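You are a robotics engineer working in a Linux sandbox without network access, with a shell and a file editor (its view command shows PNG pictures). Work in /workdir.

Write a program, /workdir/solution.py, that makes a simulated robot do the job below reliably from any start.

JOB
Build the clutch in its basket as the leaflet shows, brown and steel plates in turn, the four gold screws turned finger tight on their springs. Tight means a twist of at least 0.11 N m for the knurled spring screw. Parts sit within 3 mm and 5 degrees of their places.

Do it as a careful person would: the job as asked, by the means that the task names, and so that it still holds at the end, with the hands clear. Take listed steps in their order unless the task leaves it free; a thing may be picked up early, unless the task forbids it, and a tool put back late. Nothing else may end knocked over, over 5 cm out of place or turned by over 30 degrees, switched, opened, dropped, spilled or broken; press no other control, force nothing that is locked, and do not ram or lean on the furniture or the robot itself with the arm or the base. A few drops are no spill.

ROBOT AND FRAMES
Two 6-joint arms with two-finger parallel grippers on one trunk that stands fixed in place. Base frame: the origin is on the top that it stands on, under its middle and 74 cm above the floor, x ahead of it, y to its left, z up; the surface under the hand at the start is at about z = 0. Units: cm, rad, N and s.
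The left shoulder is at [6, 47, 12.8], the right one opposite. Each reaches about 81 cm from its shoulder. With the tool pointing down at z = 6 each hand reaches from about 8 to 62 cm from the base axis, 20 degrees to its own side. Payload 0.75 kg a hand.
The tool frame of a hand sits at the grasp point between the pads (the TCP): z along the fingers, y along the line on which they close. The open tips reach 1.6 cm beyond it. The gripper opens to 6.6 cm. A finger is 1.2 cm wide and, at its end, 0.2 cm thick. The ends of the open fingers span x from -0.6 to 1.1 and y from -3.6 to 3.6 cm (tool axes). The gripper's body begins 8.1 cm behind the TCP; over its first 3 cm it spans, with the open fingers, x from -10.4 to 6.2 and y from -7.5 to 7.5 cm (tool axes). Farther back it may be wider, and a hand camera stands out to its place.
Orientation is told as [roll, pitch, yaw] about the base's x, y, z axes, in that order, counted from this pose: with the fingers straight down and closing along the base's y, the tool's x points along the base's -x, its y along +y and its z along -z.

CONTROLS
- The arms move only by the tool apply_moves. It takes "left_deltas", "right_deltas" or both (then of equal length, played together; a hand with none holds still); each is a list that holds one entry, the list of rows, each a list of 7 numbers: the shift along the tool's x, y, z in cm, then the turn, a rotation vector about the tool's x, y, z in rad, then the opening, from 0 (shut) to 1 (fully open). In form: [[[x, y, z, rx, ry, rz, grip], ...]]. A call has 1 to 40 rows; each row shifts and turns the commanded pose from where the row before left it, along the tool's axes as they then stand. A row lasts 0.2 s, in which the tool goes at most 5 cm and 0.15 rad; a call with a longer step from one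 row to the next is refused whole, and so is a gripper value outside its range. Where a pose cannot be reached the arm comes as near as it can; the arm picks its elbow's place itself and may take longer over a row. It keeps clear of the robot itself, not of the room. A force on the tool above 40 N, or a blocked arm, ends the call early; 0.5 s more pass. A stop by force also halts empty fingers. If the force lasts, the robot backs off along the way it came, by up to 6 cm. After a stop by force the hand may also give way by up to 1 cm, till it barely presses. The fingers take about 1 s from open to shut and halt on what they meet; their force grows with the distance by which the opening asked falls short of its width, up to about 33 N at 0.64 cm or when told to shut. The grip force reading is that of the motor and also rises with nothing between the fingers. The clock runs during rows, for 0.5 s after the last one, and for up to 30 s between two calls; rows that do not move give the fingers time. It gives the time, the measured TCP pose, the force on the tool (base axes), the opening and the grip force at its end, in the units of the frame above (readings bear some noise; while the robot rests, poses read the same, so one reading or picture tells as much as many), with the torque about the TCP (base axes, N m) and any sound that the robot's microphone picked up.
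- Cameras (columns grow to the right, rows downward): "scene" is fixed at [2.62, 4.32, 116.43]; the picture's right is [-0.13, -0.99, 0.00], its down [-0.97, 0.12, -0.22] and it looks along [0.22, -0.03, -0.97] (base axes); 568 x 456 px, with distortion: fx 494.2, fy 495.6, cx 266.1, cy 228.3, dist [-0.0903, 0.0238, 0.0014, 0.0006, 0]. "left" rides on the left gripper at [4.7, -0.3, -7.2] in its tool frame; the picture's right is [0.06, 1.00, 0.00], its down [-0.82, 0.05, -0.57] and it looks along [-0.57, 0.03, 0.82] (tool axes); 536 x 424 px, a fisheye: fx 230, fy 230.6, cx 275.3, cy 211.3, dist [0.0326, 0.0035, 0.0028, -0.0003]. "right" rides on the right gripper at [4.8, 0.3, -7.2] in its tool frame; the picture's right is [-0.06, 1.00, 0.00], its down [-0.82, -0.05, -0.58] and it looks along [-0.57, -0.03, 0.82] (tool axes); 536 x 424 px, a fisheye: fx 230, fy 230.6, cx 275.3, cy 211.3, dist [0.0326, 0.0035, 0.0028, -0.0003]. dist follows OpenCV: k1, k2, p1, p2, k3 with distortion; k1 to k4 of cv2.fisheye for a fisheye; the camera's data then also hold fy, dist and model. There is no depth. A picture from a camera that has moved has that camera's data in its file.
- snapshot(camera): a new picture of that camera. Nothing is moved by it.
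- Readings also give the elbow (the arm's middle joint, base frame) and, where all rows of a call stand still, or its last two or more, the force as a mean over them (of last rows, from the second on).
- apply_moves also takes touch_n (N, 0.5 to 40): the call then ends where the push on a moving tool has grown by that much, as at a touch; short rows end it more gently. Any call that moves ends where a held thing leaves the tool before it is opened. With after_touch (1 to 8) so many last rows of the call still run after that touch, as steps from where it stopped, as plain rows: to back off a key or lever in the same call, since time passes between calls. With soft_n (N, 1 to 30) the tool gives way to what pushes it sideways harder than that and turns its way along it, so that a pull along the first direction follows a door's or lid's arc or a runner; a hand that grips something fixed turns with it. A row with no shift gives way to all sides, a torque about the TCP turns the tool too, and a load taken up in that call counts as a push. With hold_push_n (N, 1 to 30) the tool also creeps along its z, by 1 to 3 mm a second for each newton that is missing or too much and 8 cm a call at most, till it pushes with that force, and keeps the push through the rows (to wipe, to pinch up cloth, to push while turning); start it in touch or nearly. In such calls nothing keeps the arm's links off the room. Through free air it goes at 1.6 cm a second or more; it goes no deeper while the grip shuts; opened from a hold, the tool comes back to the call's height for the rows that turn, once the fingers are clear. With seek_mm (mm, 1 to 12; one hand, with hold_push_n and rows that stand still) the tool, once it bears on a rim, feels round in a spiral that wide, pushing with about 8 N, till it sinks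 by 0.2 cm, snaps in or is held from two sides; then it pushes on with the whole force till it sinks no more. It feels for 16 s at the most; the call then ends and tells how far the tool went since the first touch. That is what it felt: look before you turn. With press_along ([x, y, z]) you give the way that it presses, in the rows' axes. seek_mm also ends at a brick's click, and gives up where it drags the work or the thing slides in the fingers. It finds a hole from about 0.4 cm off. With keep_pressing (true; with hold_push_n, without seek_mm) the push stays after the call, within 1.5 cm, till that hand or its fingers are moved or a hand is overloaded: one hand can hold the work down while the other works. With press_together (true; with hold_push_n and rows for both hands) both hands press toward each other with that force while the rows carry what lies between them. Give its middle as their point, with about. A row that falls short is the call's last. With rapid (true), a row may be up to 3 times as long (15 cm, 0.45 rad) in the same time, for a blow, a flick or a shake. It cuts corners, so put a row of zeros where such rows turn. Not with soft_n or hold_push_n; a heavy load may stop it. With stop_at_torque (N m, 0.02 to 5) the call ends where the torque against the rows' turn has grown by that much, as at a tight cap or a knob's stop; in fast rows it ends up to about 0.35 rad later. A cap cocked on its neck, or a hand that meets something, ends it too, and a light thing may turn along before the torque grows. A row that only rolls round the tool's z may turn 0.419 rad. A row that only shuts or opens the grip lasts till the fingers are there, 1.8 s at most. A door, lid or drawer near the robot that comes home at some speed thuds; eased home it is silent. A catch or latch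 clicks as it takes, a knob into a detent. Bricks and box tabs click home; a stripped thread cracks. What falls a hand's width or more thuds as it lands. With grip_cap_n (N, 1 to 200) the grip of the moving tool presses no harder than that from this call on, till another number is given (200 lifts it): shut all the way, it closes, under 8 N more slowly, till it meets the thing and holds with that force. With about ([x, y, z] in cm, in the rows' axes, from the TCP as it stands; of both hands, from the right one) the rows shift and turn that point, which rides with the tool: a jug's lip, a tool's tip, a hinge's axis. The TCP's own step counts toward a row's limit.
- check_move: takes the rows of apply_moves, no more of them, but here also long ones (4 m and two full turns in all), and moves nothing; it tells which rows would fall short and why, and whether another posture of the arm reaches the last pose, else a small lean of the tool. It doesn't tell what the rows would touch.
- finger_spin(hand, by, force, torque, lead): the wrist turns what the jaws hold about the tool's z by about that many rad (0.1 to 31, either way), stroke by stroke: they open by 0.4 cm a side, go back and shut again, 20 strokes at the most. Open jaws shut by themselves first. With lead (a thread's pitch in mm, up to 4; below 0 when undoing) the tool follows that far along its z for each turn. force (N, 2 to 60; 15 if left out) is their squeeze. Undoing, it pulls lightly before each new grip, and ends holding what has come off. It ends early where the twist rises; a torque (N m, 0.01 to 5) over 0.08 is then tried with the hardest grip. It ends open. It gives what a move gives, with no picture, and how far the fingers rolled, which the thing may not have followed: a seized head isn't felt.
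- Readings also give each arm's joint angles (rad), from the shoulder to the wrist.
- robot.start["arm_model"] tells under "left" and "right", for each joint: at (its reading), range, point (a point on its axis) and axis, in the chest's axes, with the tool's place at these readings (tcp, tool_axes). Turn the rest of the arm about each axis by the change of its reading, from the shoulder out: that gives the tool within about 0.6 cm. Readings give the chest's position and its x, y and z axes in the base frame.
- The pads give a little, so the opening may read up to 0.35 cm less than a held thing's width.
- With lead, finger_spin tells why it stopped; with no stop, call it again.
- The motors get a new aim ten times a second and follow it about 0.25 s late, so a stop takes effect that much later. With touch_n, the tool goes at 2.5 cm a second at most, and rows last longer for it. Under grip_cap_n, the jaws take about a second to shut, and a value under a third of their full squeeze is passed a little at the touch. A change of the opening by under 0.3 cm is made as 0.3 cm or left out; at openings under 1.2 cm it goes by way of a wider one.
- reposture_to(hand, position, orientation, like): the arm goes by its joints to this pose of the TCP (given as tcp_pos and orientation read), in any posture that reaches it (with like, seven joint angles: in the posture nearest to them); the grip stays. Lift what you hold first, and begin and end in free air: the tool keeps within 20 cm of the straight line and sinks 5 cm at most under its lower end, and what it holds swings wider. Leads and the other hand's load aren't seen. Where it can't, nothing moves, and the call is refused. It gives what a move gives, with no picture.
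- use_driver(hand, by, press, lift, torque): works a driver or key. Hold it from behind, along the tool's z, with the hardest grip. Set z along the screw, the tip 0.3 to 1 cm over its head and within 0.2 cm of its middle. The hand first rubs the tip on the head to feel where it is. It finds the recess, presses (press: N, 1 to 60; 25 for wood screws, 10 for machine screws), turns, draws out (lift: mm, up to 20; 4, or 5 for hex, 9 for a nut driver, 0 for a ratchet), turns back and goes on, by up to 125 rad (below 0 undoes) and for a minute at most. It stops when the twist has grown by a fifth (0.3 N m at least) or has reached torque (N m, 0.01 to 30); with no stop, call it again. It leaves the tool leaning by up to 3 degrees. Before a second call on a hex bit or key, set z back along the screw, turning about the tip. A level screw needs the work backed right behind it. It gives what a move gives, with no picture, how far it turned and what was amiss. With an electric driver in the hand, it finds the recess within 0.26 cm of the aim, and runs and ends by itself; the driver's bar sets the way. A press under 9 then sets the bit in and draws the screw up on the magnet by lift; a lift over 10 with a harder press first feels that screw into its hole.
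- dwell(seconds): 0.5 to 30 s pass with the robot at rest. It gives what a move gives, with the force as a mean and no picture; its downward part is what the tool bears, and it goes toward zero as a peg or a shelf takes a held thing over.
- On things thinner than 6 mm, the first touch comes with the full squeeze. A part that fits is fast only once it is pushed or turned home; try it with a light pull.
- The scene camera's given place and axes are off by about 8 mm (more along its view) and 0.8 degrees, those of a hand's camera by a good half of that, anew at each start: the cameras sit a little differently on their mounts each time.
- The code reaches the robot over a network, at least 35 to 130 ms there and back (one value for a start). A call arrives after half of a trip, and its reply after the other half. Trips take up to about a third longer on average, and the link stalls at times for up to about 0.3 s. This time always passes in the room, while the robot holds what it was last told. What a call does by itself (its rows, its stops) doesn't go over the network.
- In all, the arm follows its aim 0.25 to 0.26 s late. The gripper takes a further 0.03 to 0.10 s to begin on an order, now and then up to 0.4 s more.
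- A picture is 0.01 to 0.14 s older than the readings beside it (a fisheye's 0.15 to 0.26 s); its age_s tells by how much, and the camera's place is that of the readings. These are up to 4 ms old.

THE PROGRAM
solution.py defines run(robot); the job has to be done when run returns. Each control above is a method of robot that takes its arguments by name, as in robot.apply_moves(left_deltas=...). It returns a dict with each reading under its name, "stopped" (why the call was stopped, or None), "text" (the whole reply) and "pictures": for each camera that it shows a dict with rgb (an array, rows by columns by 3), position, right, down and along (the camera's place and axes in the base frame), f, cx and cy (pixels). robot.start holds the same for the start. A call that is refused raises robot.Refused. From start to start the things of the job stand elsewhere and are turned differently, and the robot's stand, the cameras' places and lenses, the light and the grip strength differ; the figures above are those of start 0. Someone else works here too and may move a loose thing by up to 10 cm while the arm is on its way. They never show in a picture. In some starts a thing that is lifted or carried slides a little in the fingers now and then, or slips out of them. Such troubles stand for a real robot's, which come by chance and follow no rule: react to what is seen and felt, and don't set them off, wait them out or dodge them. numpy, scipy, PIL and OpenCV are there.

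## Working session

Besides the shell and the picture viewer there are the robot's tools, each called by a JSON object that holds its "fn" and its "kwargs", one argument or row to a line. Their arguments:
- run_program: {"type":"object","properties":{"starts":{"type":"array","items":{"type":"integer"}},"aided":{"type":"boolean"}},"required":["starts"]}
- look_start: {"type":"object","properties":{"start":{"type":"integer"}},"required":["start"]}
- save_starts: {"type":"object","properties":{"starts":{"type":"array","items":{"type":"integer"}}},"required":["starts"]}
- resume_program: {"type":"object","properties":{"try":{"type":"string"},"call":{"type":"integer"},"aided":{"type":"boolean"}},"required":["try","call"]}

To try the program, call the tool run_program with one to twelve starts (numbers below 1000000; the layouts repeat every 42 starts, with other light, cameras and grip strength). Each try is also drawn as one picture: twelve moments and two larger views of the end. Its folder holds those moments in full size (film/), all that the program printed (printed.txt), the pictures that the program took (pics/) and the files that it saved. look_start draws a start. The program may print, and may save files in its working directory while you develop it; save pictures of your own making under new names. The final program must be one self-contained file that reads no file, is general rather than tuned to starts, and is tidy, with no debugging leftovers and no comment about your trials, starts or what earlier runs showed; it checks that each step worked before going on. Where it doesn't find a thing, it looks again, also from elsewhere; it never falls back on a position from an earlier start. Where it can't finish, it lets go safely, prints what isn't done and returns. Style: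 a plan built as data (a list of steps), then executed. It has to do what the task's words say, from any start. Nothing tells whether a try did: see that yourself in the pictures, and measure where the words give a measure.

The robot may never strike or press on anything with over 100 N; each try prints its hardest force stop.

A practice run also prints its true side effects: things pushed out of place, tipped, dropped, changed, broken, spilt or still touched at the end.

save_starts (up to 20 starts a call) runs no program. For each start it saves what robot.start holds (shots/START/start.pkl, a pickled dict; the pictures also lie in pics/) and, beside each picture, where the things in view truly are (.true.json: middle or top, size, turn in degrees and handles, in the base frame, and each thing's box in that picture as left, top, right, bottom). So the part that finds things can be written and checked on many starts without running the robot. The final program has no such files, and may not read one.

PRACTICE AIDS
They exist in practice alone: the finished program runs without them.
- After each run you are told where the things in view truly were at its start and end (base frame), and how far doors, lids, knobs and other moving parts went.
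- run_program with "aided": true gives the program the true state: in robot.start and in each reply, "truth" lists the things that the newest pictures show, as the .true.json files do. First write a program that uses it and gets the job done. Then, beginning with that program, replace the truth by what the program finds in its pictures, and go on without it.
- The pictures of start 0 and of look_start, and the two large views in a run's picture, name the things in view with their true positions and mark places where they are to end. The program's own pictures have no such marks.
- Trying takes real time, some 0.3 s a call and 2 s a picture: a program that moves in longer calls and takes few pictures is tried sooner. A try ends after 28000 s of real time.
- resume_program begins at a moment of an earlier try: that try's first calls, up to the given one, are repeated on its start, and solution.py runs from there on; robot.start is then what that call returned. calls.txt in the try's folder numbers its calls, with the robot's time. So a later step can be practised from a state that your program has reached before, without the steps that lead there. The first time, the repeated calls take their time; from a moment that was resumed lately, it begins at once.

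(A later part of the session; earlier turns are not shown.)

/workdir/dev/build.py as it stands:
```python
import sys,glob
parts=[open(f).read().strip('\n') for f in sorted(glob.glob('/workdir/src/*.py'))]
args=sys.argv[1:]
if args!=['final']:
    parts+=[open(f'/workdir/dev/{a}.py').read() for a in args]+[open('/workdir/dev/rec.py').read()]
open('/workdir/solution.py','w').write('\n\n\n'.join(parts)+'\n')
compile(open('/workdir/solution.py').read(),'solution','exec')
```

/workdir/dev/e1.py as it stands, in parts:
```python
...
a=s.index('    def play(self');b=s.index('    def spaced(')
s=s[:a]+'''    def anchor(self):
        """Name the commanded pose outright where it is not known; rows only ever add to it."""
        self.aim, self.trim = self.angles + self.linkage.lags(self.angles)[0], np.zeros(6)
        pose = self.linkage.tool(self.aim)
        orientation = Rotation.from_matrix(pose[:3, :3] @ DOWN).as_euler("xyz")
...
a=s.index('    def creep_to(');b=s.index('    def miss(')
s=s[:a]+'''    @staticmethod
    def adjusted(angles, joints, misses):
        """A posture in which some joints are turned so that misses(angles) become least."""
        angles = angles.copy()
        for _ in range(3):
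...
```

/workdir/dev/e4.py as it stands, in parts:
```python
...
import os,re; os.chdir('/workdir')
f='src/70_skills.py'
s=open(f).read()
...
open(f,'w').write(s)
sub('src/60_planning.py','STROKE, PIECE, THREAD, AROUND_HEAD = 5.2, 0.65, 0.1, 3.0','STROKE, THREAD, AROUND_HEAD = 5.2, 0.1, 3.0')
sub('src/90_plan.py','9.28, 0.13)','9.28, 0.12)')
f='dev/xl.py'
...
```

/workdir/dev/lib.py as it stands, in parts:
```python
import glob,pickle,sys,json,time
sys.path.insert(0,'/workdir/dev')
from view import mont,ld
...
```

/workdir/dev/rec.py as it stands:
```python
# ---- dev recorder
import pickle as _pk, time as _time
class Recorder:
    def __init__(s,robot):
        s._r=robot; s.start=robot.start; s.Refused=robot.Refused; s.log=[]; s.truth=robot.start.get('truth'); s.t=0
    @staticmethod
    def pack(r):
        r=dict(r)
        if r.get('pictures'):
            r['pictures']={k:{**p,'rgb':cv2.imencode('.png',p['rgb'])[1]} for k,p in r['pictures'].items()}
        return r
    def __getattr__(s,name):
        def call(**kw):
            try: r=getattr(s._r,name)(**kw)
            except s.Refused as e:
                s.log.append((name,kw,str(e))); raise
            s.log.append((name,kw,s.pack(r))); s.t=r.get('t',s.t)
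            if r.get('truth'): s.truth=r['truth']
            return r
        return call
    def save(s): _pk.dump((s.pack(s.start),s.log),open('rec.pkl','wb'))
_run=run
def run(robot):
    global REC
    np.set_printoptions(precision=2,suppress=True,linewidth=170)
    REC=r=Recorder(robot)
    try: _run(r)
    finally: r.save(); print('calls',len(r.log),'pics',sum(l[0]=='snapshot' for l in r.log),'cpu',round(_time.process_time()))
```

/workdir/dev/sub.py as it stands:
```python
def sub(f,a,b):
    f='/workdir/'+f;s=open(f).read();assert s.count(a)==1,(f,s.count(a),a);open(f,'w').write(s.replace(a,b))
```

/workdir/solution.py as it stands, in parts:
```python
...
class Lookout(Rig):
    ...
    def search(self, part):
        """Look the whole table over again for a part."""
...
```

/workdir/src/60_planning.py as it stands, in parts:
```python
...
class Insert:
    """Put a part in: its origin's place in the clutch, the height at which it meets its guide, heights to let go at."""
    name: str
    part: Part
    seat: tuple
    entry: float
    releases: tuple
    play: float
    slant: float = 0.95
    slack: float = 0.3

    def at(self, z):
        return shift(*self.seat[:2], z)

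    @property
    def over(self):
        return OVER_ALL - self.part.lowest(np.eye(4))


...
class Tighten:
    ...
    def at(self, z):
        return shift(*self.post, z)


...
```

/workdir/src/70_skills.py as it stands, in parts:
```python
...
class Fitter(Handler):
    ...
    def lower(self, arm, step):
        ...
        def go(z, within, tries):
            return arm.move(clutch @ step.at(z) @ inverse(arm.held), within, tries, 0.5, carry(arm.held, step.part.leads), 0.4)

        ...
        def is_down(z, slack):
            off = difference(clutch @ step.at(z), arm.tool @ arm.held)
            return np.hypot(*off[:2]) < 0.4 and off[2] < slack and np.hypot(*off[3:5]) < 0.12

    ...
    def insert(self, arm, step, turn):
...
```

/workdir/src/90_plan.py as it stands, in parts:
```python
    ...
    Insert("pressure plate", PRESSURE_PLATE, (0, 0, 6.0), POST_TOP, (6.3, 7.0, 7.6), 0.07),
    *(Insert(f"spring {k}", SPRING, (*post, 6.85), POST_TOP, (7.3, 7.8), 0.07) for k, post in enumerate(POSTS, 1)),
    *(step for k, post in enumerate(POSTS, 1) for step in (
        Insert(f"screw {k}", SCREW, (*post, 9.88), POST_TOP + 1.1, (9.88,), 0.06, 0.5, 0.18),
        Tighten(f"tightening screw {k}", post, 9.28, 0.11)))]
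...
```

{"fn": "run_program", "kwargs": {
  "starts": [2100,2143,2186,2273,2316,2359],
  "aided": true
}}

```text
start 2100: the program ran to its end; ended at 2164 s after 1304 calls; force stops 0; side effects: none; picture: runs/038_start2100/film.png
truly, at the start (base frame, cm): brown friction plate middle [28.5, 19.0, 1.5], turned -90.0 degrees; steel clutch plate middle [28.5, -19.0, 1.4], turned -90.0 degrees; brown friction plate middle [28.5, 35.0, 1.5], turned -90.0 degrees; steel clutch plate middle [28.5, -35.0, 1.4], turned -90.0 degrees; brown friction plate middle [44.5, 19.0, 1.5], turned -90.0 degrees; clutch lifter middle [48.3, -44.7, 1.7], turned -32.0 degrees; pressure plate middle [49.6, 39.3, 1.3], turned -139.0 degrees; green clutch spring middle [38.8, -31.9, 1.2], turned 77.0 degrees; green clutch spring middle [49.1, -0.4, 1.2], turned -78.0 degrees; green clutch spring middle [19.7, 3.3, 1.2], turned -141.0 degrees; green clutch spring middle [37.9, -20.8, 1.2], turned 1.0 degrees; knurled spring screw middle [44.5, 6.7, 1.2], turned 86.0 degrees; knurled spring screw middle [19.3, -16.8, 1.2], turned 103.0 degrees; knurled spring screw middle [27.2, -42.6, 1.2], turned 59.0 degrees; knurled spring screw middle [27.2, -9.6, 1.2], turned 61.0 degrees; leaflet middle [63.9, -9.9, 13.3], turned -88.0 degrees
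truly, at the end (base frame, cm): brown friction plate middle [33.0, 0.0, 4.8], turned -180.0 degrees; brown friction plate middle [33.0, 0.0, 5.8], turned -180.0 degrees; brown friction plate middle [33.0, 0.0, 5.3], turned -180.0 degrees; clutch lifter middle [33.0, 0.0, 6.3], turned 56.0 degrees; pressure plate middle [33.0, 0.0, 7.2], turned 180.0 degrees; green clutch spring middle [34.9, -1.9, 8.0], turned 46.0 degrees; green clutch spring middle [31.0, 1.9, 8.0], turned -18.0 degrees; green clutch spring middle [34.8, 1.9, 8.0], turned -166.0 degrees; green clutch spring middle [31.1, -1.8, 8.0], turned 14.0 degrees; knurled spring screw middle [31.1, 1.9, 9.4], turned -14.0 degrees; knurled spring screw middle [31.1, -1.9, 9.4], turned -66.0 degrees; knurled spring screw middle [34.9, -1.9, 9.4], turned 172.0 degrees; knurled spring screw middle [34.9, 1.9, 9.4], turned -139.0 degrees
t 2164.0 MB 552
calls 1304 pics 211 cpu 98

start 2143: the program ran to its end; ended at 2571 s after 1449 calls; force stops 0; side effects: none; picture: runs/038_start2143/film.png
truly, at the start (base frame, cm): brown friction plate middle [23.5, 24.0, 1.5], turned -90.0 degrees; steel clutch plate middle [23.4, -14.1, 1.4], turned -87.0 degrees; brown friction plate middle [23.5, 40.0, 1.5], turned -90.0 degrees; steel clutch plate middle [23.5, -30.0, 1.4], turned -90.0 degrees; brown friction plate middle [39.5, 24.0, 1.5], turned -90.0 degrees; clutch lifter middle [36.3, -25.8, 1.7], turned -169.0 degrees; pressure plate middle [39.6, 45.2, 1.3], turned -52.0 degrees; green clutch spring middle [43.8, 8.1, 1.2], turned -82.0 degrees; green clutch spring middle [12.6, -4.7, 1.2], turned -68.0 degrees; green clutch spring middle [52.5, -39.7, 1.2], turned 156.0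 degrees; green clutch spring middle [32.5, -9.6, 1.2], turned -99.0 degrees; knurled spring screw middle [26.5, -28.7, 2.3], turned -156.0 degrees; knurled spring screw middle [16.1, -27.2, 1.2], turned -14.0 degrees; knurled spring screw middle [15.1, -7.5, 1.0], turned 64.0 degrees; knurled spring screw middle [16.2, -36.0, 1.2], turned -117.0 degrees; leaflet middle [62.5, 3.7, 13.3], turned -91.0 degrees
truly, at the end (base frame, cm): brown friction plate middle [28.0, 5.0, 4.8], turned -180.0 degrees; brown friction plate middle [28.0, 5.0, 5.8], turned 180.0 degrees; brown friction plate middle [28.0, 5.0, 5.3], turned 179.0 degrees; clutch lifter middle [28.0, 5.0, 6.3], turned -151.0 degrees; pressure plate middle [28.0, 5.0, 7.2], turned -90.0 degrees; green clutch spring middle [26.1, 7.0, 8.0], turned -96.0 degrees; green clutch spring middle [26.0, 3.0, 8.0], turned -78.0 degrees; green clutch spring middle [29.9, 3.1, 8.0], turned -106.0 degrees; green clutch spring middle [29.8, 6.9, 8.0], turned -103.0 degrees; knurled spring screw middle [29.9, 3.1, 9.4], turned 2.0 degrees; knurled spring screw middle [26.1, 6.9, 9.4], turned -38.0 degrees; knurled spring screw middle [29.9, 6.9, 9.4], turned 67.0 degrees; knurled spring screw middle [26.1, 3.1, 9.4], turned 113.0 degrees
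pressure plate: the pressure plate is not where it was
pressure plate: the pressure plate is not where it was
pressure plate: the left arm was stopped: stopped in row 6 (left hand): the held thing left the tool; the commanded pose is now the measured one
spring 1: the spring does not go in
screw 3: the fingers missed the screw
t 2570.6 MB 548
calls 1449 pics 264 cpu 158

start 2186: the program ran to its end; ended at 2306 s after 1364 calls; force stops 0; side effects: none; picture: runs/038_start2186/film.png
truly, at the start (base frame, cm): brown friction plate middle [28.5, 19.0, 1.5], turned -90.0 degrees; steel clutch plate middle [27.0, -17.8, 1.4], turned -90.0 degrees; brown friction plate middle [28.5, 35.0, 1.5], turned -90.0 degrees; steel clutch plate middle [24.9, -36.4, 1.3], turned -93.0 degrees; brown friction plate middle [44.5, 19.0, 1.5], turned -90.0 degrees; clutch lifter middle [42.7, 7.6, 1.7], turned 70.0 degrees; pressure plate middle [45.0, 39.0, 1.3], turned -20.0 degrees; green clutch spring middle [52.2, 7.7, 1.2], turned 67.0 degrees; green clutch spring middle [41.9, -11.0, 1.2], turned -168.0 degrees; green clutch spring middle [38.3, -22.7, 1.2], turned -57.0 degrees; green clutch spring middle [52.1, -6.2, 1.2], turned -30.0 degrees; knurled spring screw middle [35.5, -19.0, 1.2], turned -135.0 degrees; knurled spring screw middle [50.5, 0.2, 1.2], turned 17.0 degrees; knurled spring screw middle [27.6, -26.8, 1.0], turned 84.0 degrees; knurled spring screw middle [48.7, -6.7, 1.2], turned -1.0 degrees; leaflet middle [65.6, -4.1, 13.3], turned -92.0 degrees
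truly, at the end (base frame, cm): brown friction plate middle [33.0, 0.0, 4.8], turned -180.0 degrees; brown friction plate middle [33.0, 0.1, 5.8], turned 180.0 degrees; brown friction plate middle [33.0, 0.0, 5.3], turned 180.0 degrees; clutch lifter middle [33.0, 0.0, 6.3], turned 78.0 degrees; pressure plate middle [33.0, 0.1, 7.2], turned -90.0 degrees; green clutch spring middle [31.1, -1.9, 8.0], turned -9.0 degrees; green clutch spring middle [34.9, 1.9, 8.0], turned -149.0 degrees; green clutch spring middle [34.9, -1.9, 8.0], turned 5.0 degrees; green clutch spring middle [31.1, 2.0, 8.0], turned 31.0 degrees; knurled spring screw middle [34.9, -1.9, 9.4], turned -57.0 degrees; knurled spring screw middle [31.1, 1.9, 9.4], turned 39.0 degrees; knurled spring screw middle [31.1, -1.9, 9.4], turned -6.0 degrees; knurled spring screw middle [34.9, 1.9, 9.4], turned -48.0 degrees
screw 3: the screw is not where it was
screw 4: the screw is not where it was
t 2305.9 MB 546
calls 1364 pics 236 cpu 105

start 2273: the program ran to its end; ended at 2302 s after 1321 calls; force stops 0; side effects: none; picture: runs/038_start2273/film.png
truly, at the start (base frame, cm): brown friction plate middle [23.5, 19.0, 1.5], turned -90.0 degrees; steel clutch plate middle [23.5, -19.0, 1.4], turned -90.0 degrees; brown friction plate middle [23.5, 35.0, 1.5], turned -90.0 degrees; steel clutch plate middle [23.5, -35.0, 1.4], turned -90.0 degrees; brown friction plate middle [39.5, 19.0, 1.5], turned -90.0 degrees; clutch lifter middle [37.1, -11.3, 1.7], turned -76.0 degrees; pressure plate middle [40.1, 36.6, 1.3], turned -147.0 degrees; green clutch spring middle [24.6, -47.0, 1.2], turned -157.0 degrees; green clutch spring middle [36.1, -18.1, 1.2], turned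 72.0 degrees; green clutch spring middle [13.8, -0.9, 1.2], turned 42.0 degrees; green clutch spring middle [42.5, -43.1, 1.2], turned 157.0 degrees; knurled spring screw middle [25.3, -26.3, 0.9], turned 118.0 degrees; knurled spring screw middle [51.2, -41.9, 1.2], turned -85.0 degrees; knurled spring screw middle [50.8, -26.0, 1.2], turned 100.0 degrees; knurled spring screw middle [30.1, -41.8, 1.2], turned 2.0 degrees; leaflet middle [61.5, -1.2, 13.3], turned -93.0 degrees
truly, at the end (base frame, cm): brown friction plate middle [28.0, 0.0, 4.7], turned -179.0 degrees; brown friction plate middle [28.0, 0.0, 5.8], turned 180.0 degrees; brown friction plate middle [28.0, 0.0, 5.3], turned -135.0 degrees; clutch lifter middle [28.0, 0.0, 6.3], turned -79.0 degrees; pressure plate middle [28.0, 0.0, 7.2], turned 180.0 degrees; green clutch spring middle [29.9, -1.9, 8.0], turned -52.0 degrees; green clutch spring middle [26.1, 1.9, 8.0], turned 136.0 degrees; green clutch spring middle [29.9, 1.9, 8.0], turned 13.0 degrees; green clutch spring middle [26.1, -1.9, 8.0], turned -149.0 degrees; knurled spring screw middle [26.1, 1.9, 9.4], turned 48.0 degrees; knurled spring screw middle [29.9, -1.9, 9.4], turned -70.0 degrees; knurled spring screw middle [29.9, 1.9, 9.4], turned 33.0 degrees; knurled spring screw middle [26.1, -1.9, 9.4], turned -128.0 degrees
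second brown plate: the left arm was stopped: stopped in row 16 (left hand): the held thing left the tool; the commanded pose is now the measured one
second brown plate: the brown plate is not in its place
screw 1: the fingers missed the screw
t 2302.4 MB 546
calls 1321 pics 226 cpu 123

start 2316: the program ran to its end; ended at 2369 s after 1316 calls; force stops 0; side effects: none; picture: runs/038_start2316/film.png
truly, at the start (base frame, cm): brown friction plate middle [28.5, 19.0, 1.5], turned -90.0 degrees; steel clutch plate middle [22.7, -19.4, 1.0], turned -93.0 degrees; brown friction plate middle [28.5, 35.0, 1.5], turned -90.0 degrees; steel clutch plate middle [22.6, -37.6, 1.0], turned -85.0 degrees; brown friction plate middle [44.5, 19.0, 1.5], turned -90.0 degrees; clutch lifter middle [38.6, -37.9, 1.7], turned -4.0 degrees; pressure plate middle [46.8, 38.8, 1.3], turned 157.0 degrees; green clutch spring middle [66.2, -26.3, 1.2], turned 172.0 degrees; green clutch spring middle [18.5, 0.6, 1.2], turned 143.0 degrees; green clutch spring middle [43.7, -10.3, 1.2], turned 121.0 degrees; green clutch spring middle [61.9, -24.9, 1.2], turned -175.0 degrees; knurled spring screw middle [29.6, -17.2, 1.2], turned -75.0 degrees; knurled spring screw middle [53.6, -12.2, 1.2], turned 29.0 degrees; knurled spring screw middle [41.2, -21.4, 1.2], turned -80.0 degrees; knurled spring screw middle [29.3, -11.0, 0.9], turned -162.0 degrees; leaflet middle [66.5, 0.1, 13.3], turned -87.0 degrees
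truly, at the end (base frame, cm): brown friction plate middle [33.0, 0.0, 4.8], turned -180.0 degrees; brown friction plate middle [32.9, 0.0, 5.8], turned -180.0 degrees; brown friction plate middle [33.0, 0.0, 5.3], turned -180.0 degrees; clutch lifter middle [33.0, 0.0, 6.3], turned 34.0 degrees; pressure plate middle [33.0, 0.1, 7.2], turned 90.0 degrees; green clutch spring middle [34.9, -1.8, 8.0], turned -98.0 degrees; green clutch spring middle [34.9, 2.0, 8.0], turned 110.0 degrees; green clutch spring middle [31.1, 1.9, 8.0], turned 165.0 degrees; green clutch spring middle [31.1, -1.9, 8.0], turned -84.0 degrees; knurled spring screw middle [31.1, 1.9, 9.4], turned 177.0 degrees; knurled spring screw middle [34.9, -1.9, 9.4], turned -93.0 degrees; knurled spring screw middle [31.1, -1.9, 9.4], turned 2.0 degrees; knurled spring screw middle [34.9, 1.9, 9.4], turned 87.0 degrees
spring 2: the spring is not where it was
spring 2: the spring is not where it was
spring 3: the right arm was stopped: stopped in row 12 (right hand): the held thing left the tool; the commanded pose is now the measured one
screw 2: the left arm was stopped: stopped in row 1 (left hand): the held thing left the tool; the commanded pose is now the measured one
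t 2368.9 MB 551
calls 1316 pics 226 cpu 123

start 2359: the program ran to its end; ended at 2223 s after 1288 calls; force stops 0; side effects: none; picture: runs/038_start2359/film.png
truly, at the start (base frame, cm): brown friction plate middle [23.5, 24.0, 1.5], turned -90.0 degrees; steel clutch plate middle [23.1, -14.7, 1.4], turned -90.0 degrees; brown friction plate middle [23.5, 40.0, 1.5], turned -90.0 degrees; steel clutch plate middle [14.7, -31.7, 0.3], turned -86.0 degrees; brown friction plate middle [39.5, 24.0, 1.5], turned -90.0 degrees; clutch lifter middle [19.0, 9.7, 1.7], turned -174.0 degrees; pressure plate middle [49.5, 42.4, 1.3], turned 68.0 degrees; green clutch spring middle [37.0, -32.2, 1.2], turned 84.0 degrees; green clutch spring middle [43.6, -1.8, 1.2], turned 155.0 degrees; green clutch spring middle [35.0, -22.0, 1.2], turned -103.0 degrees; green clutch spring middle [11.4, -2.4, 1.2], turned 34.0 degrees; knurled spring screw middle [40.3, -34.2, 1.4], turned 119.0 degrees; knurled spring screw middle [26.4, -38.0, 1.2], turned 4.0 degrees; knurled spring screw middle [37.3, 1.8, 1.3], turned 147.0 degrees; knurled spring screw middle [26.4, -15.2, 2.2], turned 94.0 degrees; leaflet middle [60.2, 7.5, 13.3], turned -91.0 degrees
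truly, at the end (base frame, cm): brown friction plate middle [28.0, 5.0, 4.8], turned -180.0 degrees; brown friction plate middle [28.0, 5.1, 5.8], turned 180.0 degrees; brown friction plate middle [28.0, 5.0, 5.3], turned 180.0 degrees; clutch lifter middle [28.0, 5.0, 6.3], turned -147.0 degrees; pressure plate middle [28.0, 5.0, 7.2], turned 0.0 degrees; green clutch spring middle [29.9, 3.0, 8.0], turned 157.0 degrees; green clutch spring middle [29.9, 7.0, 8.0], turned 168.0 degrees; green clutch spring middle [26.1, 3.2, 8.0], turned -89.0 degrees; knurled spring screw middle [26.1, 3.1, 9.4], turned 82.0 degrees; knurled spring screw middle [29.9, 3.1, 9.4], turned -66.0 degrees; knurled spring screw middle [29.9, 6.9, 9.4], turned -45.0 degrees; knurled spring screw middle [26.1, 6.9, 9.4], turned -91.0 degrees
third brown plate: the left arm was stopped: stopped in row 14 (left hand): the held thing left the tool; the commanded pose is now the measured one
third brown plate: the brown plate is not in its place
screw 2: the screw has swung in the fingers
t 2223.1 MB 551
calls 1288 pics 225 cpu 125
```

```bash
cd /workdir; grep -n "settled" runs/038_start2359/log.txt | tail -9 | cut -c1-170; awk '/===== spring 1/,/===== spring 2/' runs/038_start2143/log.txt | grep -v " clutch (.*part at (.* 9[0-9]\.\| clutch (.*part at (.* 1[0-9][0-9]\." | cut -c1-170 | head -90; ls runs/038_start2359/film
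```

```text
165:[509 v126] settled (0.4 -0.4 -0.3 mm|-0.3 -0.0 0.6) [9] max 0.86 n147 truth err [ 0.3 -0.3 -0.3] tilt 0/0 yaw 0
185:[554 v135] settled (0.5 0.7 -0.4 mm|-0.8 0.8 0.0) 0.90 0.92 0.68 0.34 0.37 0.21 0.19 n52 truth err [ 0.7 -0.1 -0.9] tilt 0/1 yaw 169
204:[597 v144] settled (-0.3 0.4 0.9 mm|0.5 -0.0 -0.0) 1.00 1.00 1.00 1.00 1.00 0.38 0.39 n44 truth err [ 0.6 -0.7  0.4] tilt 0/1 yaw 33
224:[643 v153] settled (0.9 0.8 0.4 mm|0.7 0.4 -0.0) 0.83 0.83 0.84 0.69 0.38 0.40 0.33 n48 truth err [ 0.9  0.6 -0.1] tilt 0/1 yaw -88
241:[680 v161] settled (0.5 -0.3 0.6 mm|0.3 -0.7 0.0) 0.96 0.96 0.98 0.52 0.56 0.40 0.36 n47 truth err [0.4 0.6 0.1] tilt 0/1 yaw 158
271:[754 v175] settled (0.1 -0.0 0.6 mm|-1.7 -0.3 0.0) 0.90 0.90 n63 truth err [ 0.1 -0.9  0.6] tilt 0/2 yaw -48
317:[902 v191] settled (0.1 -0.3 -0.5 mm|-0.8 1.0 -0.0) 0.87 0.85 n62 truth err [ 0.1 -0.2 -0.5] tilt 0/1 yaw -136
373:[1082 v209] settled (-0.3 -0.0 0.8 mm|0.1 1.1 0.0) 0.79 0.81 n63 truth err [-0.3 -0.1  0.9] tilt 0/1 yaw 99
415:[1215 v223] settled (-0.2 -0.3 0.3 mm|-0.1 0.9 -0.0) 0.75 0.75 n63 truth err [-0.1 -0.3  0.3] tilt 0/1 yaw -107
[556 v139] ===== spring 1 t 962.6 cpu 90
[562 v141] locate spring [ 31.9 -10.    1.3] score 0.88 truth err [0.4 0.6 1.2] tilt 0/1 yaw -99
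[562 v141] route 0.6 direct
[562 v141] PICK spring right [ 31.9 -10.    1.3] slope 0.30 upper True table False open 3.3
[566 v142] spot (0.1 0.3 -1.4 mm|-0.1 0.5 -0.0) 0.98 0.98 n53 truth err [ 0.6  0.9 -0.2] tilt 0/0 yaw -99
[571 v142] grasp right w 1.66 of 1.7 miss (-0.7 -0.1 0.8 mm|0.0 -0.4 -0.3)
[573 v143] hold (0.3 -0.0 0.3 mm|-0.3 1.9 0.1) w 1.66 [9] max 0.78 n54 truth err [0.  1.  0.3] tilt 1/2 yaw -99
[573 v143] INSERT right slope 0.27
[575 v144] hold (0.8 0.0 -0.7 mm|-0.0 -3.1 -0.0) w 1.66 [9] max 0.85 n54 truth err [ 0.9  1.5 -0.5] tilt 2/3 yaw -100
[576 v144] anchor right True moved [0.2 0.7 1.8]
[578 v145] hold (-0.7 -0.0 0.9 mm|0.1 3.4 -0.1) w 1.66 [9] max 0.87 n54 truth err [0.2 1.5 0.8] tilt 1/3 yaw -100
[580 v146] hold (1.5 0.0 -1.5 mm|-0.2 -7.3 0.1) w 1.66 [9] max 0.85 n54 truth err [ 0.4  1.6 -0.6] tilt 2/7 yaw -100
[583 v147] hold (-0.4 0.1 0.1 mm|0.2 2.8 -0.1) w 1.66 [9] max 0.80 n55 truth err [ 0.7  1.7 -1.2] tilt 5/3 yaw -100
[585 v148] hold (0.7 -0.1 -0.6 mm|-0.3 -3.0 0.1) w 1.66 [9] max 0.84 n55 truth err [ 0.7  2.2 -0.9] tilt 3/3 yaw -100
[587 v149] hold (0.1 -0.2 -0.1 mm|-0.7 -0.6 0.4) w 1.66 [9] max 0.84 n55 truth err [ 1.2  2.4 -0.8] tilt 5/1 yaw -100
[591 v150] hold (-1.3 0.1 1.5 mm|0.9 5.8 -0.4) w 1.66 [9] max 0.70 n55 truth err [0.5 2.  0.1] tilt 7/7 yaw -101
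[591 v150]  clutch (-0.1 0.6 0.0 mm|-0.2 0.0 -0.0) 0.90/0.90 n174 part at (0.9 1.4 76.2 mm|6.3 -2.4 -0.5)
[591 v150] lowered False
[594 v151] hold (1.4 0.3 -1.1 mm|0.8 -5.7 -0.4) w 1.66 [9] max 0.76 n55 truth err [ 1.   2.2 -0.6] tilt 7/2 yaw -100
[601 v152] hold (-0.0 -0.2 -0.2 mm|-0.8 0.2 0.5) w 1.66 [9] max 0.84 n55 truth err [ 0.9  2.3 -1. ] tilt 6/1 yaw -100
[605 v153] hold (-0.6 0.1 0.6 mm|0.3 2.7 -0.2) w 1.66 [9] max 0.75 n55 truth err [ 0.8  2.2 -0.8] tilt 6/3 yaw -100
[605 v153]  clutch (-0.0 0.5 -0.1 mm|-0.0 0.0 -0.0) 0.89/0.89 n168 part at (1.0 1.2 76.3 mm|2.6 -1.2 -0.1)
[605 v153] lowered False
[608 v154] hold (0.4 -0.2 -0.4 mm|-0.6 -1.5 0.3) w 1.66 [9] max 0.78 n55 truth err [ 0.9  2.  -1. ] tilt 6/1 yaw -100
[615 v155] hold (0.2 -0.1 0.0 mm|-0.6 -1.8 0.3) w 1.66 [9] max 0.84 n55 truth err [ 1.7  2.8 -0.7] tilt 5/2 yaw -100
[619 v156] hold (-0.9 0.2 0.9 mm|1.1 3.5 -0.5) w 1.66 [9] max 0.85 n55 truth err [0.5 1.8 0.2] tilt 6/3 yaw -100
[622 v157] hold (0.3 -0.1 -0.5 mm|-0.3 0.6 0.1) w 1.66 [9] max 0.80 n55 truth err [ 1.1  1.9 -0.7] tilt 3/1 yaw -100
[627 v158] hold (1.3 -0.0 -0.6 mm|0.2 -8.3 -0.1) w 1.66 [9] max 0.69 n55 truth err [ 1.5  2.9 -1.6] tilt 2/8 yaw -100
[627 v158]  clutch (0.4 0.6 0.1 mm|-0.1 -0.0 -0.1) 0.88/0.89 n171 part at (0.1 -0.3 73.6 mm|-7.1 4.5 -0.0)
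[627 v158] lowered False
[629 v158] TROUBLE the spring does not go in in ['carry_out', 'advance', 'pass_on', 'g', 'insert'] [9] max 0.69 n55
[632 v158] anchor left True moved [-2.   1.4 -0.2]
[633 v158] INSERT right slope 0.49
[635 v159] hold (-1.3 -0.0 1.0 mm|-0.1 8.7 0.1) w 1.66 [9] max 0.76 n55 truth err [ 1.3  2.  -0.2] tilt 10/9 yaw -100
[638 v160] hold (0.8 -0.0 -0.8 mm|-0.3 -4.2 0.2) w 1.66 [9] max 0.84 n55 truth err [ 1.4  2.3 -1.5] tilt 2/4 yaw -100
[642 v161] hold (-0.1 0.0 0.1 mm|0.2 0.6 -0.1) w 1.66 [9] max 0.80 n55 truth err [ 0.9  2.3 -0.3] tilt 5/0 yaw -100
[646 v162] hold (-1.0 0.2 1.1 mm|0.8 5.8 -0.3) w 1.66 [9] max 0.67 n55 truth err [ 0.6  2.1 -0.2] tilt 7/6 yaw -101
[646 v162]  clutch (-0.0 0.8 -0.1 mm|-0.0 -0.0 -0.1) 0.85/0.86 n178 part at (1.0 1.3 75.0 mm|5.6 -2.3 -0.1)
[646 v162] lowered True
[652 v163]  clutch (-0.1 0.1 0.1 mm|-0.2 0.1 -0.1) 0.92/0.92 n219
[652 v163] settled (-0.1 0.6 -0.4 mm|-1.2 0.3 -0.0) 0.84 0.84 0.58 0.32 0.30 0.32 0.19 n50 truth err [ 0.1  0.9 -0.9] tilt 0/1 yaw -102
[652 v163] ===== spring 2 t 1100.2 cpu 96
00_0s.png
01_49s.png
02_106s.png
03_207s.png
04_328s.png
05_509s.png
06_756s.png
07_933s.png
08_1150s.png
09_1492s.png
10_1834s.png
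11_2223s.png
```

```bash
cd /workdir; cat > dev/e.py <<'E'
import sys;sys.path.insert(0,'/workdir/dev')
from sub import sub
sub('src/70_skills.py','np.hypot(*off[3:5]) < 0.12','np.hypot(*off[3:5]) < step.cant')
sub('src/60_planning.py','''    """Put a part in: its origin's place in the clutch, the height at which it meets its guide, heights to let go at."""
''','''    """Put a part in.

    seat is its origin's place in the clutch, entry the height at which it meets its guide, releases the heights to let go at.
    play is how well it must be lined up, slant how far the hand may lean; slack and cant say how high and aslant it may be let go.
    """
''')
sub('src/60_planning.py','''    slack: float = 0.3
''','''    slack: float = 0.3
    cant: float = 0.12
''')
sub('src/90_plan.py','(7.3, 7.8), 0.07) for','(7.3, 7.8), 0.07, slack=0.55, cant=0.22) for')
sub('src/90_plan.py','0.06, 0.5, 0.18)','0.06, slant=0.5, slack=0.18)')
E
python dev/e.py; awk '/===== pressure/,/===== spring 1/' runs/038_start2143/log.txt | cut -c1-200 | head -40
```

```text
[425 v108] ===== pressure plate t 685.8 cpu 57
[427 v108] anchor left True moved [-2.   1.1 -1.1]
[432 v110] locate pressure plate [39.7 44.6  0.4] score 0.87 truth err [-0.7 -0.2 -1.8] tilt 0/0 yaw -52
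[432 v110] route 0.3 direct
[432 v110] PICK pressure plate left [39.7 44.6  0.4] slope 0.12 upper True table False open 4.2
[436 v111] TROUBLE the pressure plate is not where it was in ['fetch', 'g', 'pick', 'g', 'spot'] 0.05 0.01 n154
[446 v113] locate pressure plate [36.9 40.9  1.8] score 0.22 truth err [ 8.7 42.  11.8] tilt 0/5 yaw -53
[446 v113] TROUBLE the pressure plate is not where it was in ['g', 'carry_out', 'advance', 'fetch', 'examine'] 0.05 0.01 n154
[466 v119] fallen pressure plate 6 views score 0.87 [ 7.8 32.3  0.7] truth err [-1.7  0.8  1. ] tilt 0/0 yaw -53
[472 v121] locate pressure plate [35.9 36.7  0.4] score 0.87 truth err [-1.2 -0.1 -2.3] tilt 0/0 yaw -53
[472 v121] route 1.0 direct
[472 v121] PICK pressure plate left [35.9 36.7  0.4] slope 0.12 upper True table False open 4.2
[476 v122] spot (-0.1 0.1 2.4 mm|0.3 0.4 0.1) 0.93 0.92 n158 truth err [-1.2 -0.   0.1] tilt 0/0 yaw -53
[481 v122] grasp left w 2.56 of 2.58 miss (0.5 0.6 0.3 mm|0.4 -0.8 0.4)
[482 v122] TROUBLE the left arm was stopped: stopped in row 6 (left hand): the held thing left the tool; the commanded pose is now the measured one in ['rise', 'g', 'move', 'follow', 'play'] 0.93 0.92
[507 v128] fallen pressure plate 6 views score 0.87 [ 7.7 32.3  0.7] truth err [-1.6  0.1  1. ] tilt 0/0 yaw -53
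[513 v130] locate pressure plate [35.9 36.9  0.5] score 0.91 truth err [-0.5  0.8 -1.2] tilt 0/0 yaw -53
[513 v130] route 1.2 direct
[513 v130] PICK pressure plate left [35.9 36.9  0.5] slope 0.00 upper True table False open 4.2
[517 v131] spot (-1.8 -0.7 0.9 mm|0.2 0.3 -0.0) 0.89 0.89 n148 truth err [-1.5 -0.8 -0.4] tilt 0/1 yaw -53
[522 v131] grasp left w 2.56 of 2.58 miss (-0.5 -0.1 0.5 mm|0.8 -0.8 0.0)
[524 v132] hold (-0.2 -0.1 0.8 mm|0.3 0.0 0.1) w 2.56 [9] max 0.86 n121 truth err [-1.2 -0.2  0.2] tilt 1/1 yaw -53
[524 v132] INSERT left slope 0.02
[526 v133] hold (0.3 -0.0 -3.4 mm|-0.7 0.1 0.4) w 2.56 [9] max 0.79 n122 truth err [-0.8 -0.6 -0.4] tilt 1/1 yaw -90
[526 v133]  clutch (-0.2 -0.7 -0.0 mm|-0.0 0.3 -0.0) 0.96/0.96 n71 part at (-2.2 0.2 106.6 mm|1.0 -0.2 0.3)
[534 v134] hold (-0.0 0.0 -0.0 mm|-0.0 0.0 -0.1) w 2.56 [9] max 0.85 n122 truth err [-1.  -0.5 -0.3] tilt 1/1 yaw -90
[534 v134]  clutch (-0.3 -0.4 -0.2 mm|-0.0 0.3 -0.0) 0.99/0.99 n75 part at (-1.4 1.9 94.9 mm|0.6 0.4 -0.1)
[536 v135] hold (0.0 -0.0 -0.0 mm|-0.0 -0.1 -0.0) w 2.56 [9] max 0.79 n122 truth err [-0.7 -0.1 -0.7] tilt 0/0 yaw -90
[536 v135]  clutch (-0.2 -0.8 -0.1 mm|0.1 0.3 0.1) 0.97/0.97 n73 part at (-0.1 0.9 95.4 mm|-0.0 -0.1 -0.2)
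[538 v136] hold (-0.0 -0.0 -0.0 mm|-0.0 0.0 0.0) w 2.56 [9] max 0.81 n122 truth err [-0.2 -0.2 -0.6] tilt 1/0 yaw -90
[538 v136]  clutch (-0.0 -0.3 -0.1 mm|-0.1 0.3 0.0) 0.93/0.93 n72 part at (0.2 -1.0 95.5 mm|-0.1 -0.2 0.2)
[545 v137] hold (0.0 -0.0 -0.0 mm|-0.1 0.0 0.0) w 2.56 [9] max 0.79 n122 truth err [-0.4 -0.3  0.1] tilt 1/0 yaw -90
[545 v137]  clutch (-0.0 -0.6 -0.4 mm|-0.0 0.2 -0.1) 0.90/0.92 n72 part at (0.2 0.2 95.4 mm|-0.3 -0.2 0.3)
[549 v137] press (2.0 0.8 27.3 mm|-0.6 0.8 -2.0) None
[550 v138] hold (0.9 0.0 3.0 mm|0.5 0.4 -1.8) w 2.56 [9] max 0.79 n120 truth err [-0.9 -0.5  0.7] tilt 0/0 yaw -90
[550 v138]  clutch (-0.4 -0.5 -0.2 mm|-0.0 0.2 0.0) 0.90/0.91 n184 part at (0.2 -0.1 59.8 mm|-0.2 0.2 0.0)
[550 v138] lowered True
[556 v139]  clutch (-0.4 -0.2 0.1 mm|0.1 0.1 -0.1) 0.94/0.94 n282
[556 v139] settled (-0.2 0.0 -1.1 mm|-0.1 0.5 0.1) [9] max 0.91 n137 truth err [-1.1  0.1 -1.1] tilt 0/1 yaw -90
[556 v139] ===== spring 1 t 962.6 cpu 90
```

View /workdir/runs/038_start2359/film.png

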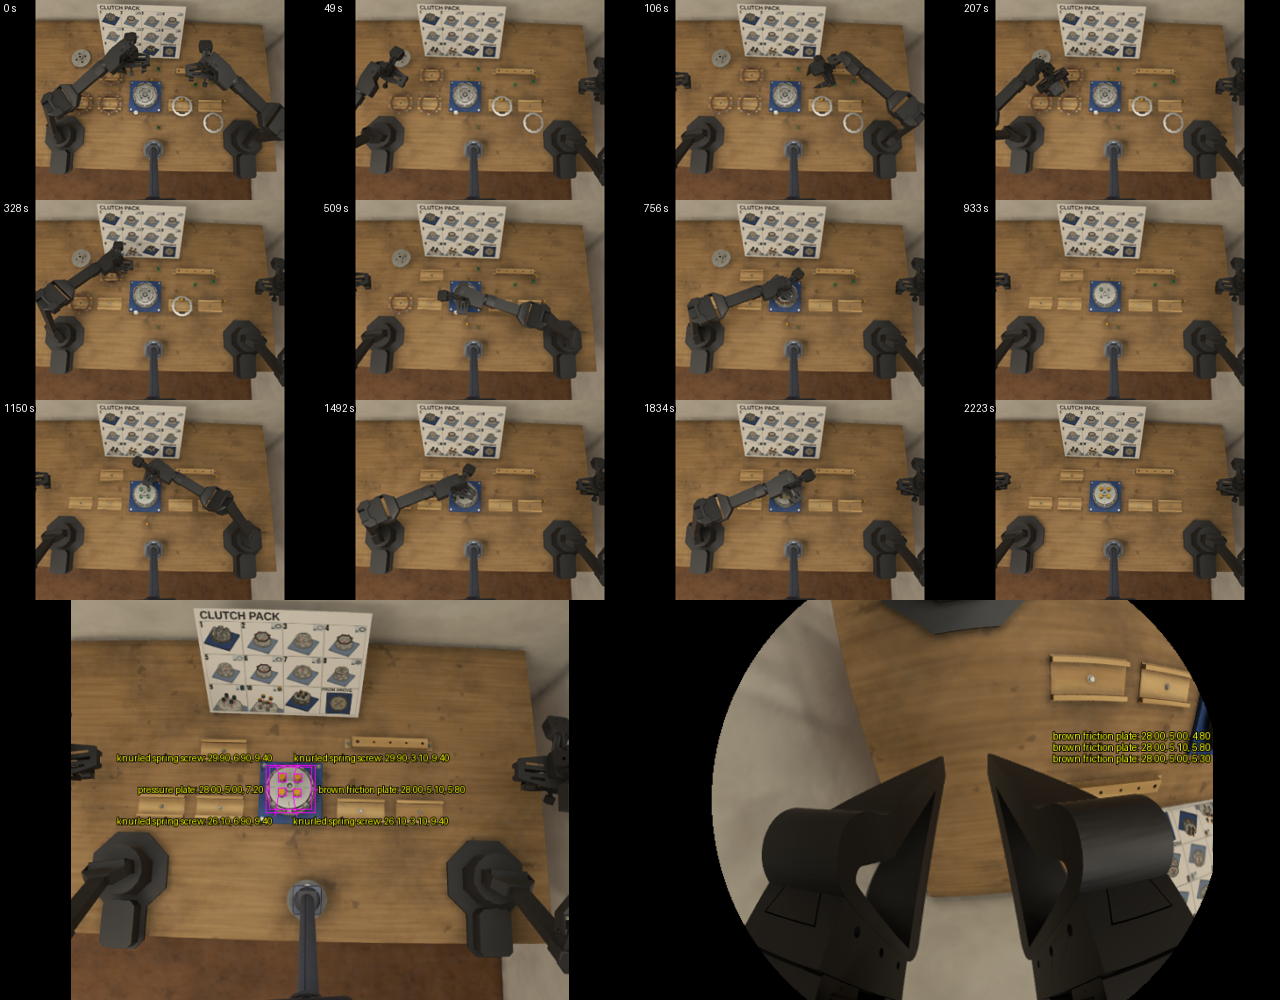

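```bash
cd /workdir; python dev/build.py final; wc solution.py; cp solution.py dev/solution_039.py; rm -rf dev/src_039; cp -r src dev/src_039; python - <<'E'
import ast,re,random
src=open('/workdir/solution.py').read();t=ast.parse(src)
names=[n.name for n in ast.walk(t) if isinstance(n,(ast.FunctionDef,ast.ClassDef))]
for n in t.body:
    if isinstance(n,ast.Assign):
        for x in ast.walk(n):
            if isinstance(x,ast.Name) and isinstance(x.ctx,ast.Store): names.append(x.id)
    if isinstance(n,(ast.Import,ast.ImportFrom)): names+=[a.asname or a.name for a in n.names]
print('unused',[n for n in set(names) if len(re.findall(r'\b'+n+r'\b',src))<2])
print('max line',max(map(len,src.split('\n'))),[l for l in src.split('\n') if re.search(r'open\(|pickle|truth|print\(',l)])
random.seed(7);L=[40,8,11,12,15,16,19,20,21,29,30,33,35,37,10,27,3,18]
random.shuffle(L);print([(42*random.randrange(100,20000)+l,l) for l in L])
E
```

```text
  2553  14244 121534 solution.py
unused ['__len__']
max line 155 ['    def footprint(self, points):', '    def footprint(self, points):', '    def footprint(self, points):', '    def footprint(self, points):', '    def footprint(self, points):', '            gap = shape.footprint(lattice(ticks, ticks, [0])[:, :, 0] @ rot(turn * Z))', '                print(f"{step.name}: {trouble}")', '                    print(f"clearing the {arm.side} hand: {trouble}")', '        print(f"Stopped: {trouble}. Not done: {\', \'.join(step.name for step in to_do)}.")']
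[(129034, 10), (762563, 11), (588449, 29), (85515, 3), (782396, 20), (174571, 19), (311463, 33), (806538, 12), (89371, 37), (798436, 16), (810081, 27), (550137, 21), (72416, 8), (308488, 40), (68310, 18), (770315, 35), (187461, 15), (402768, 30)]
```

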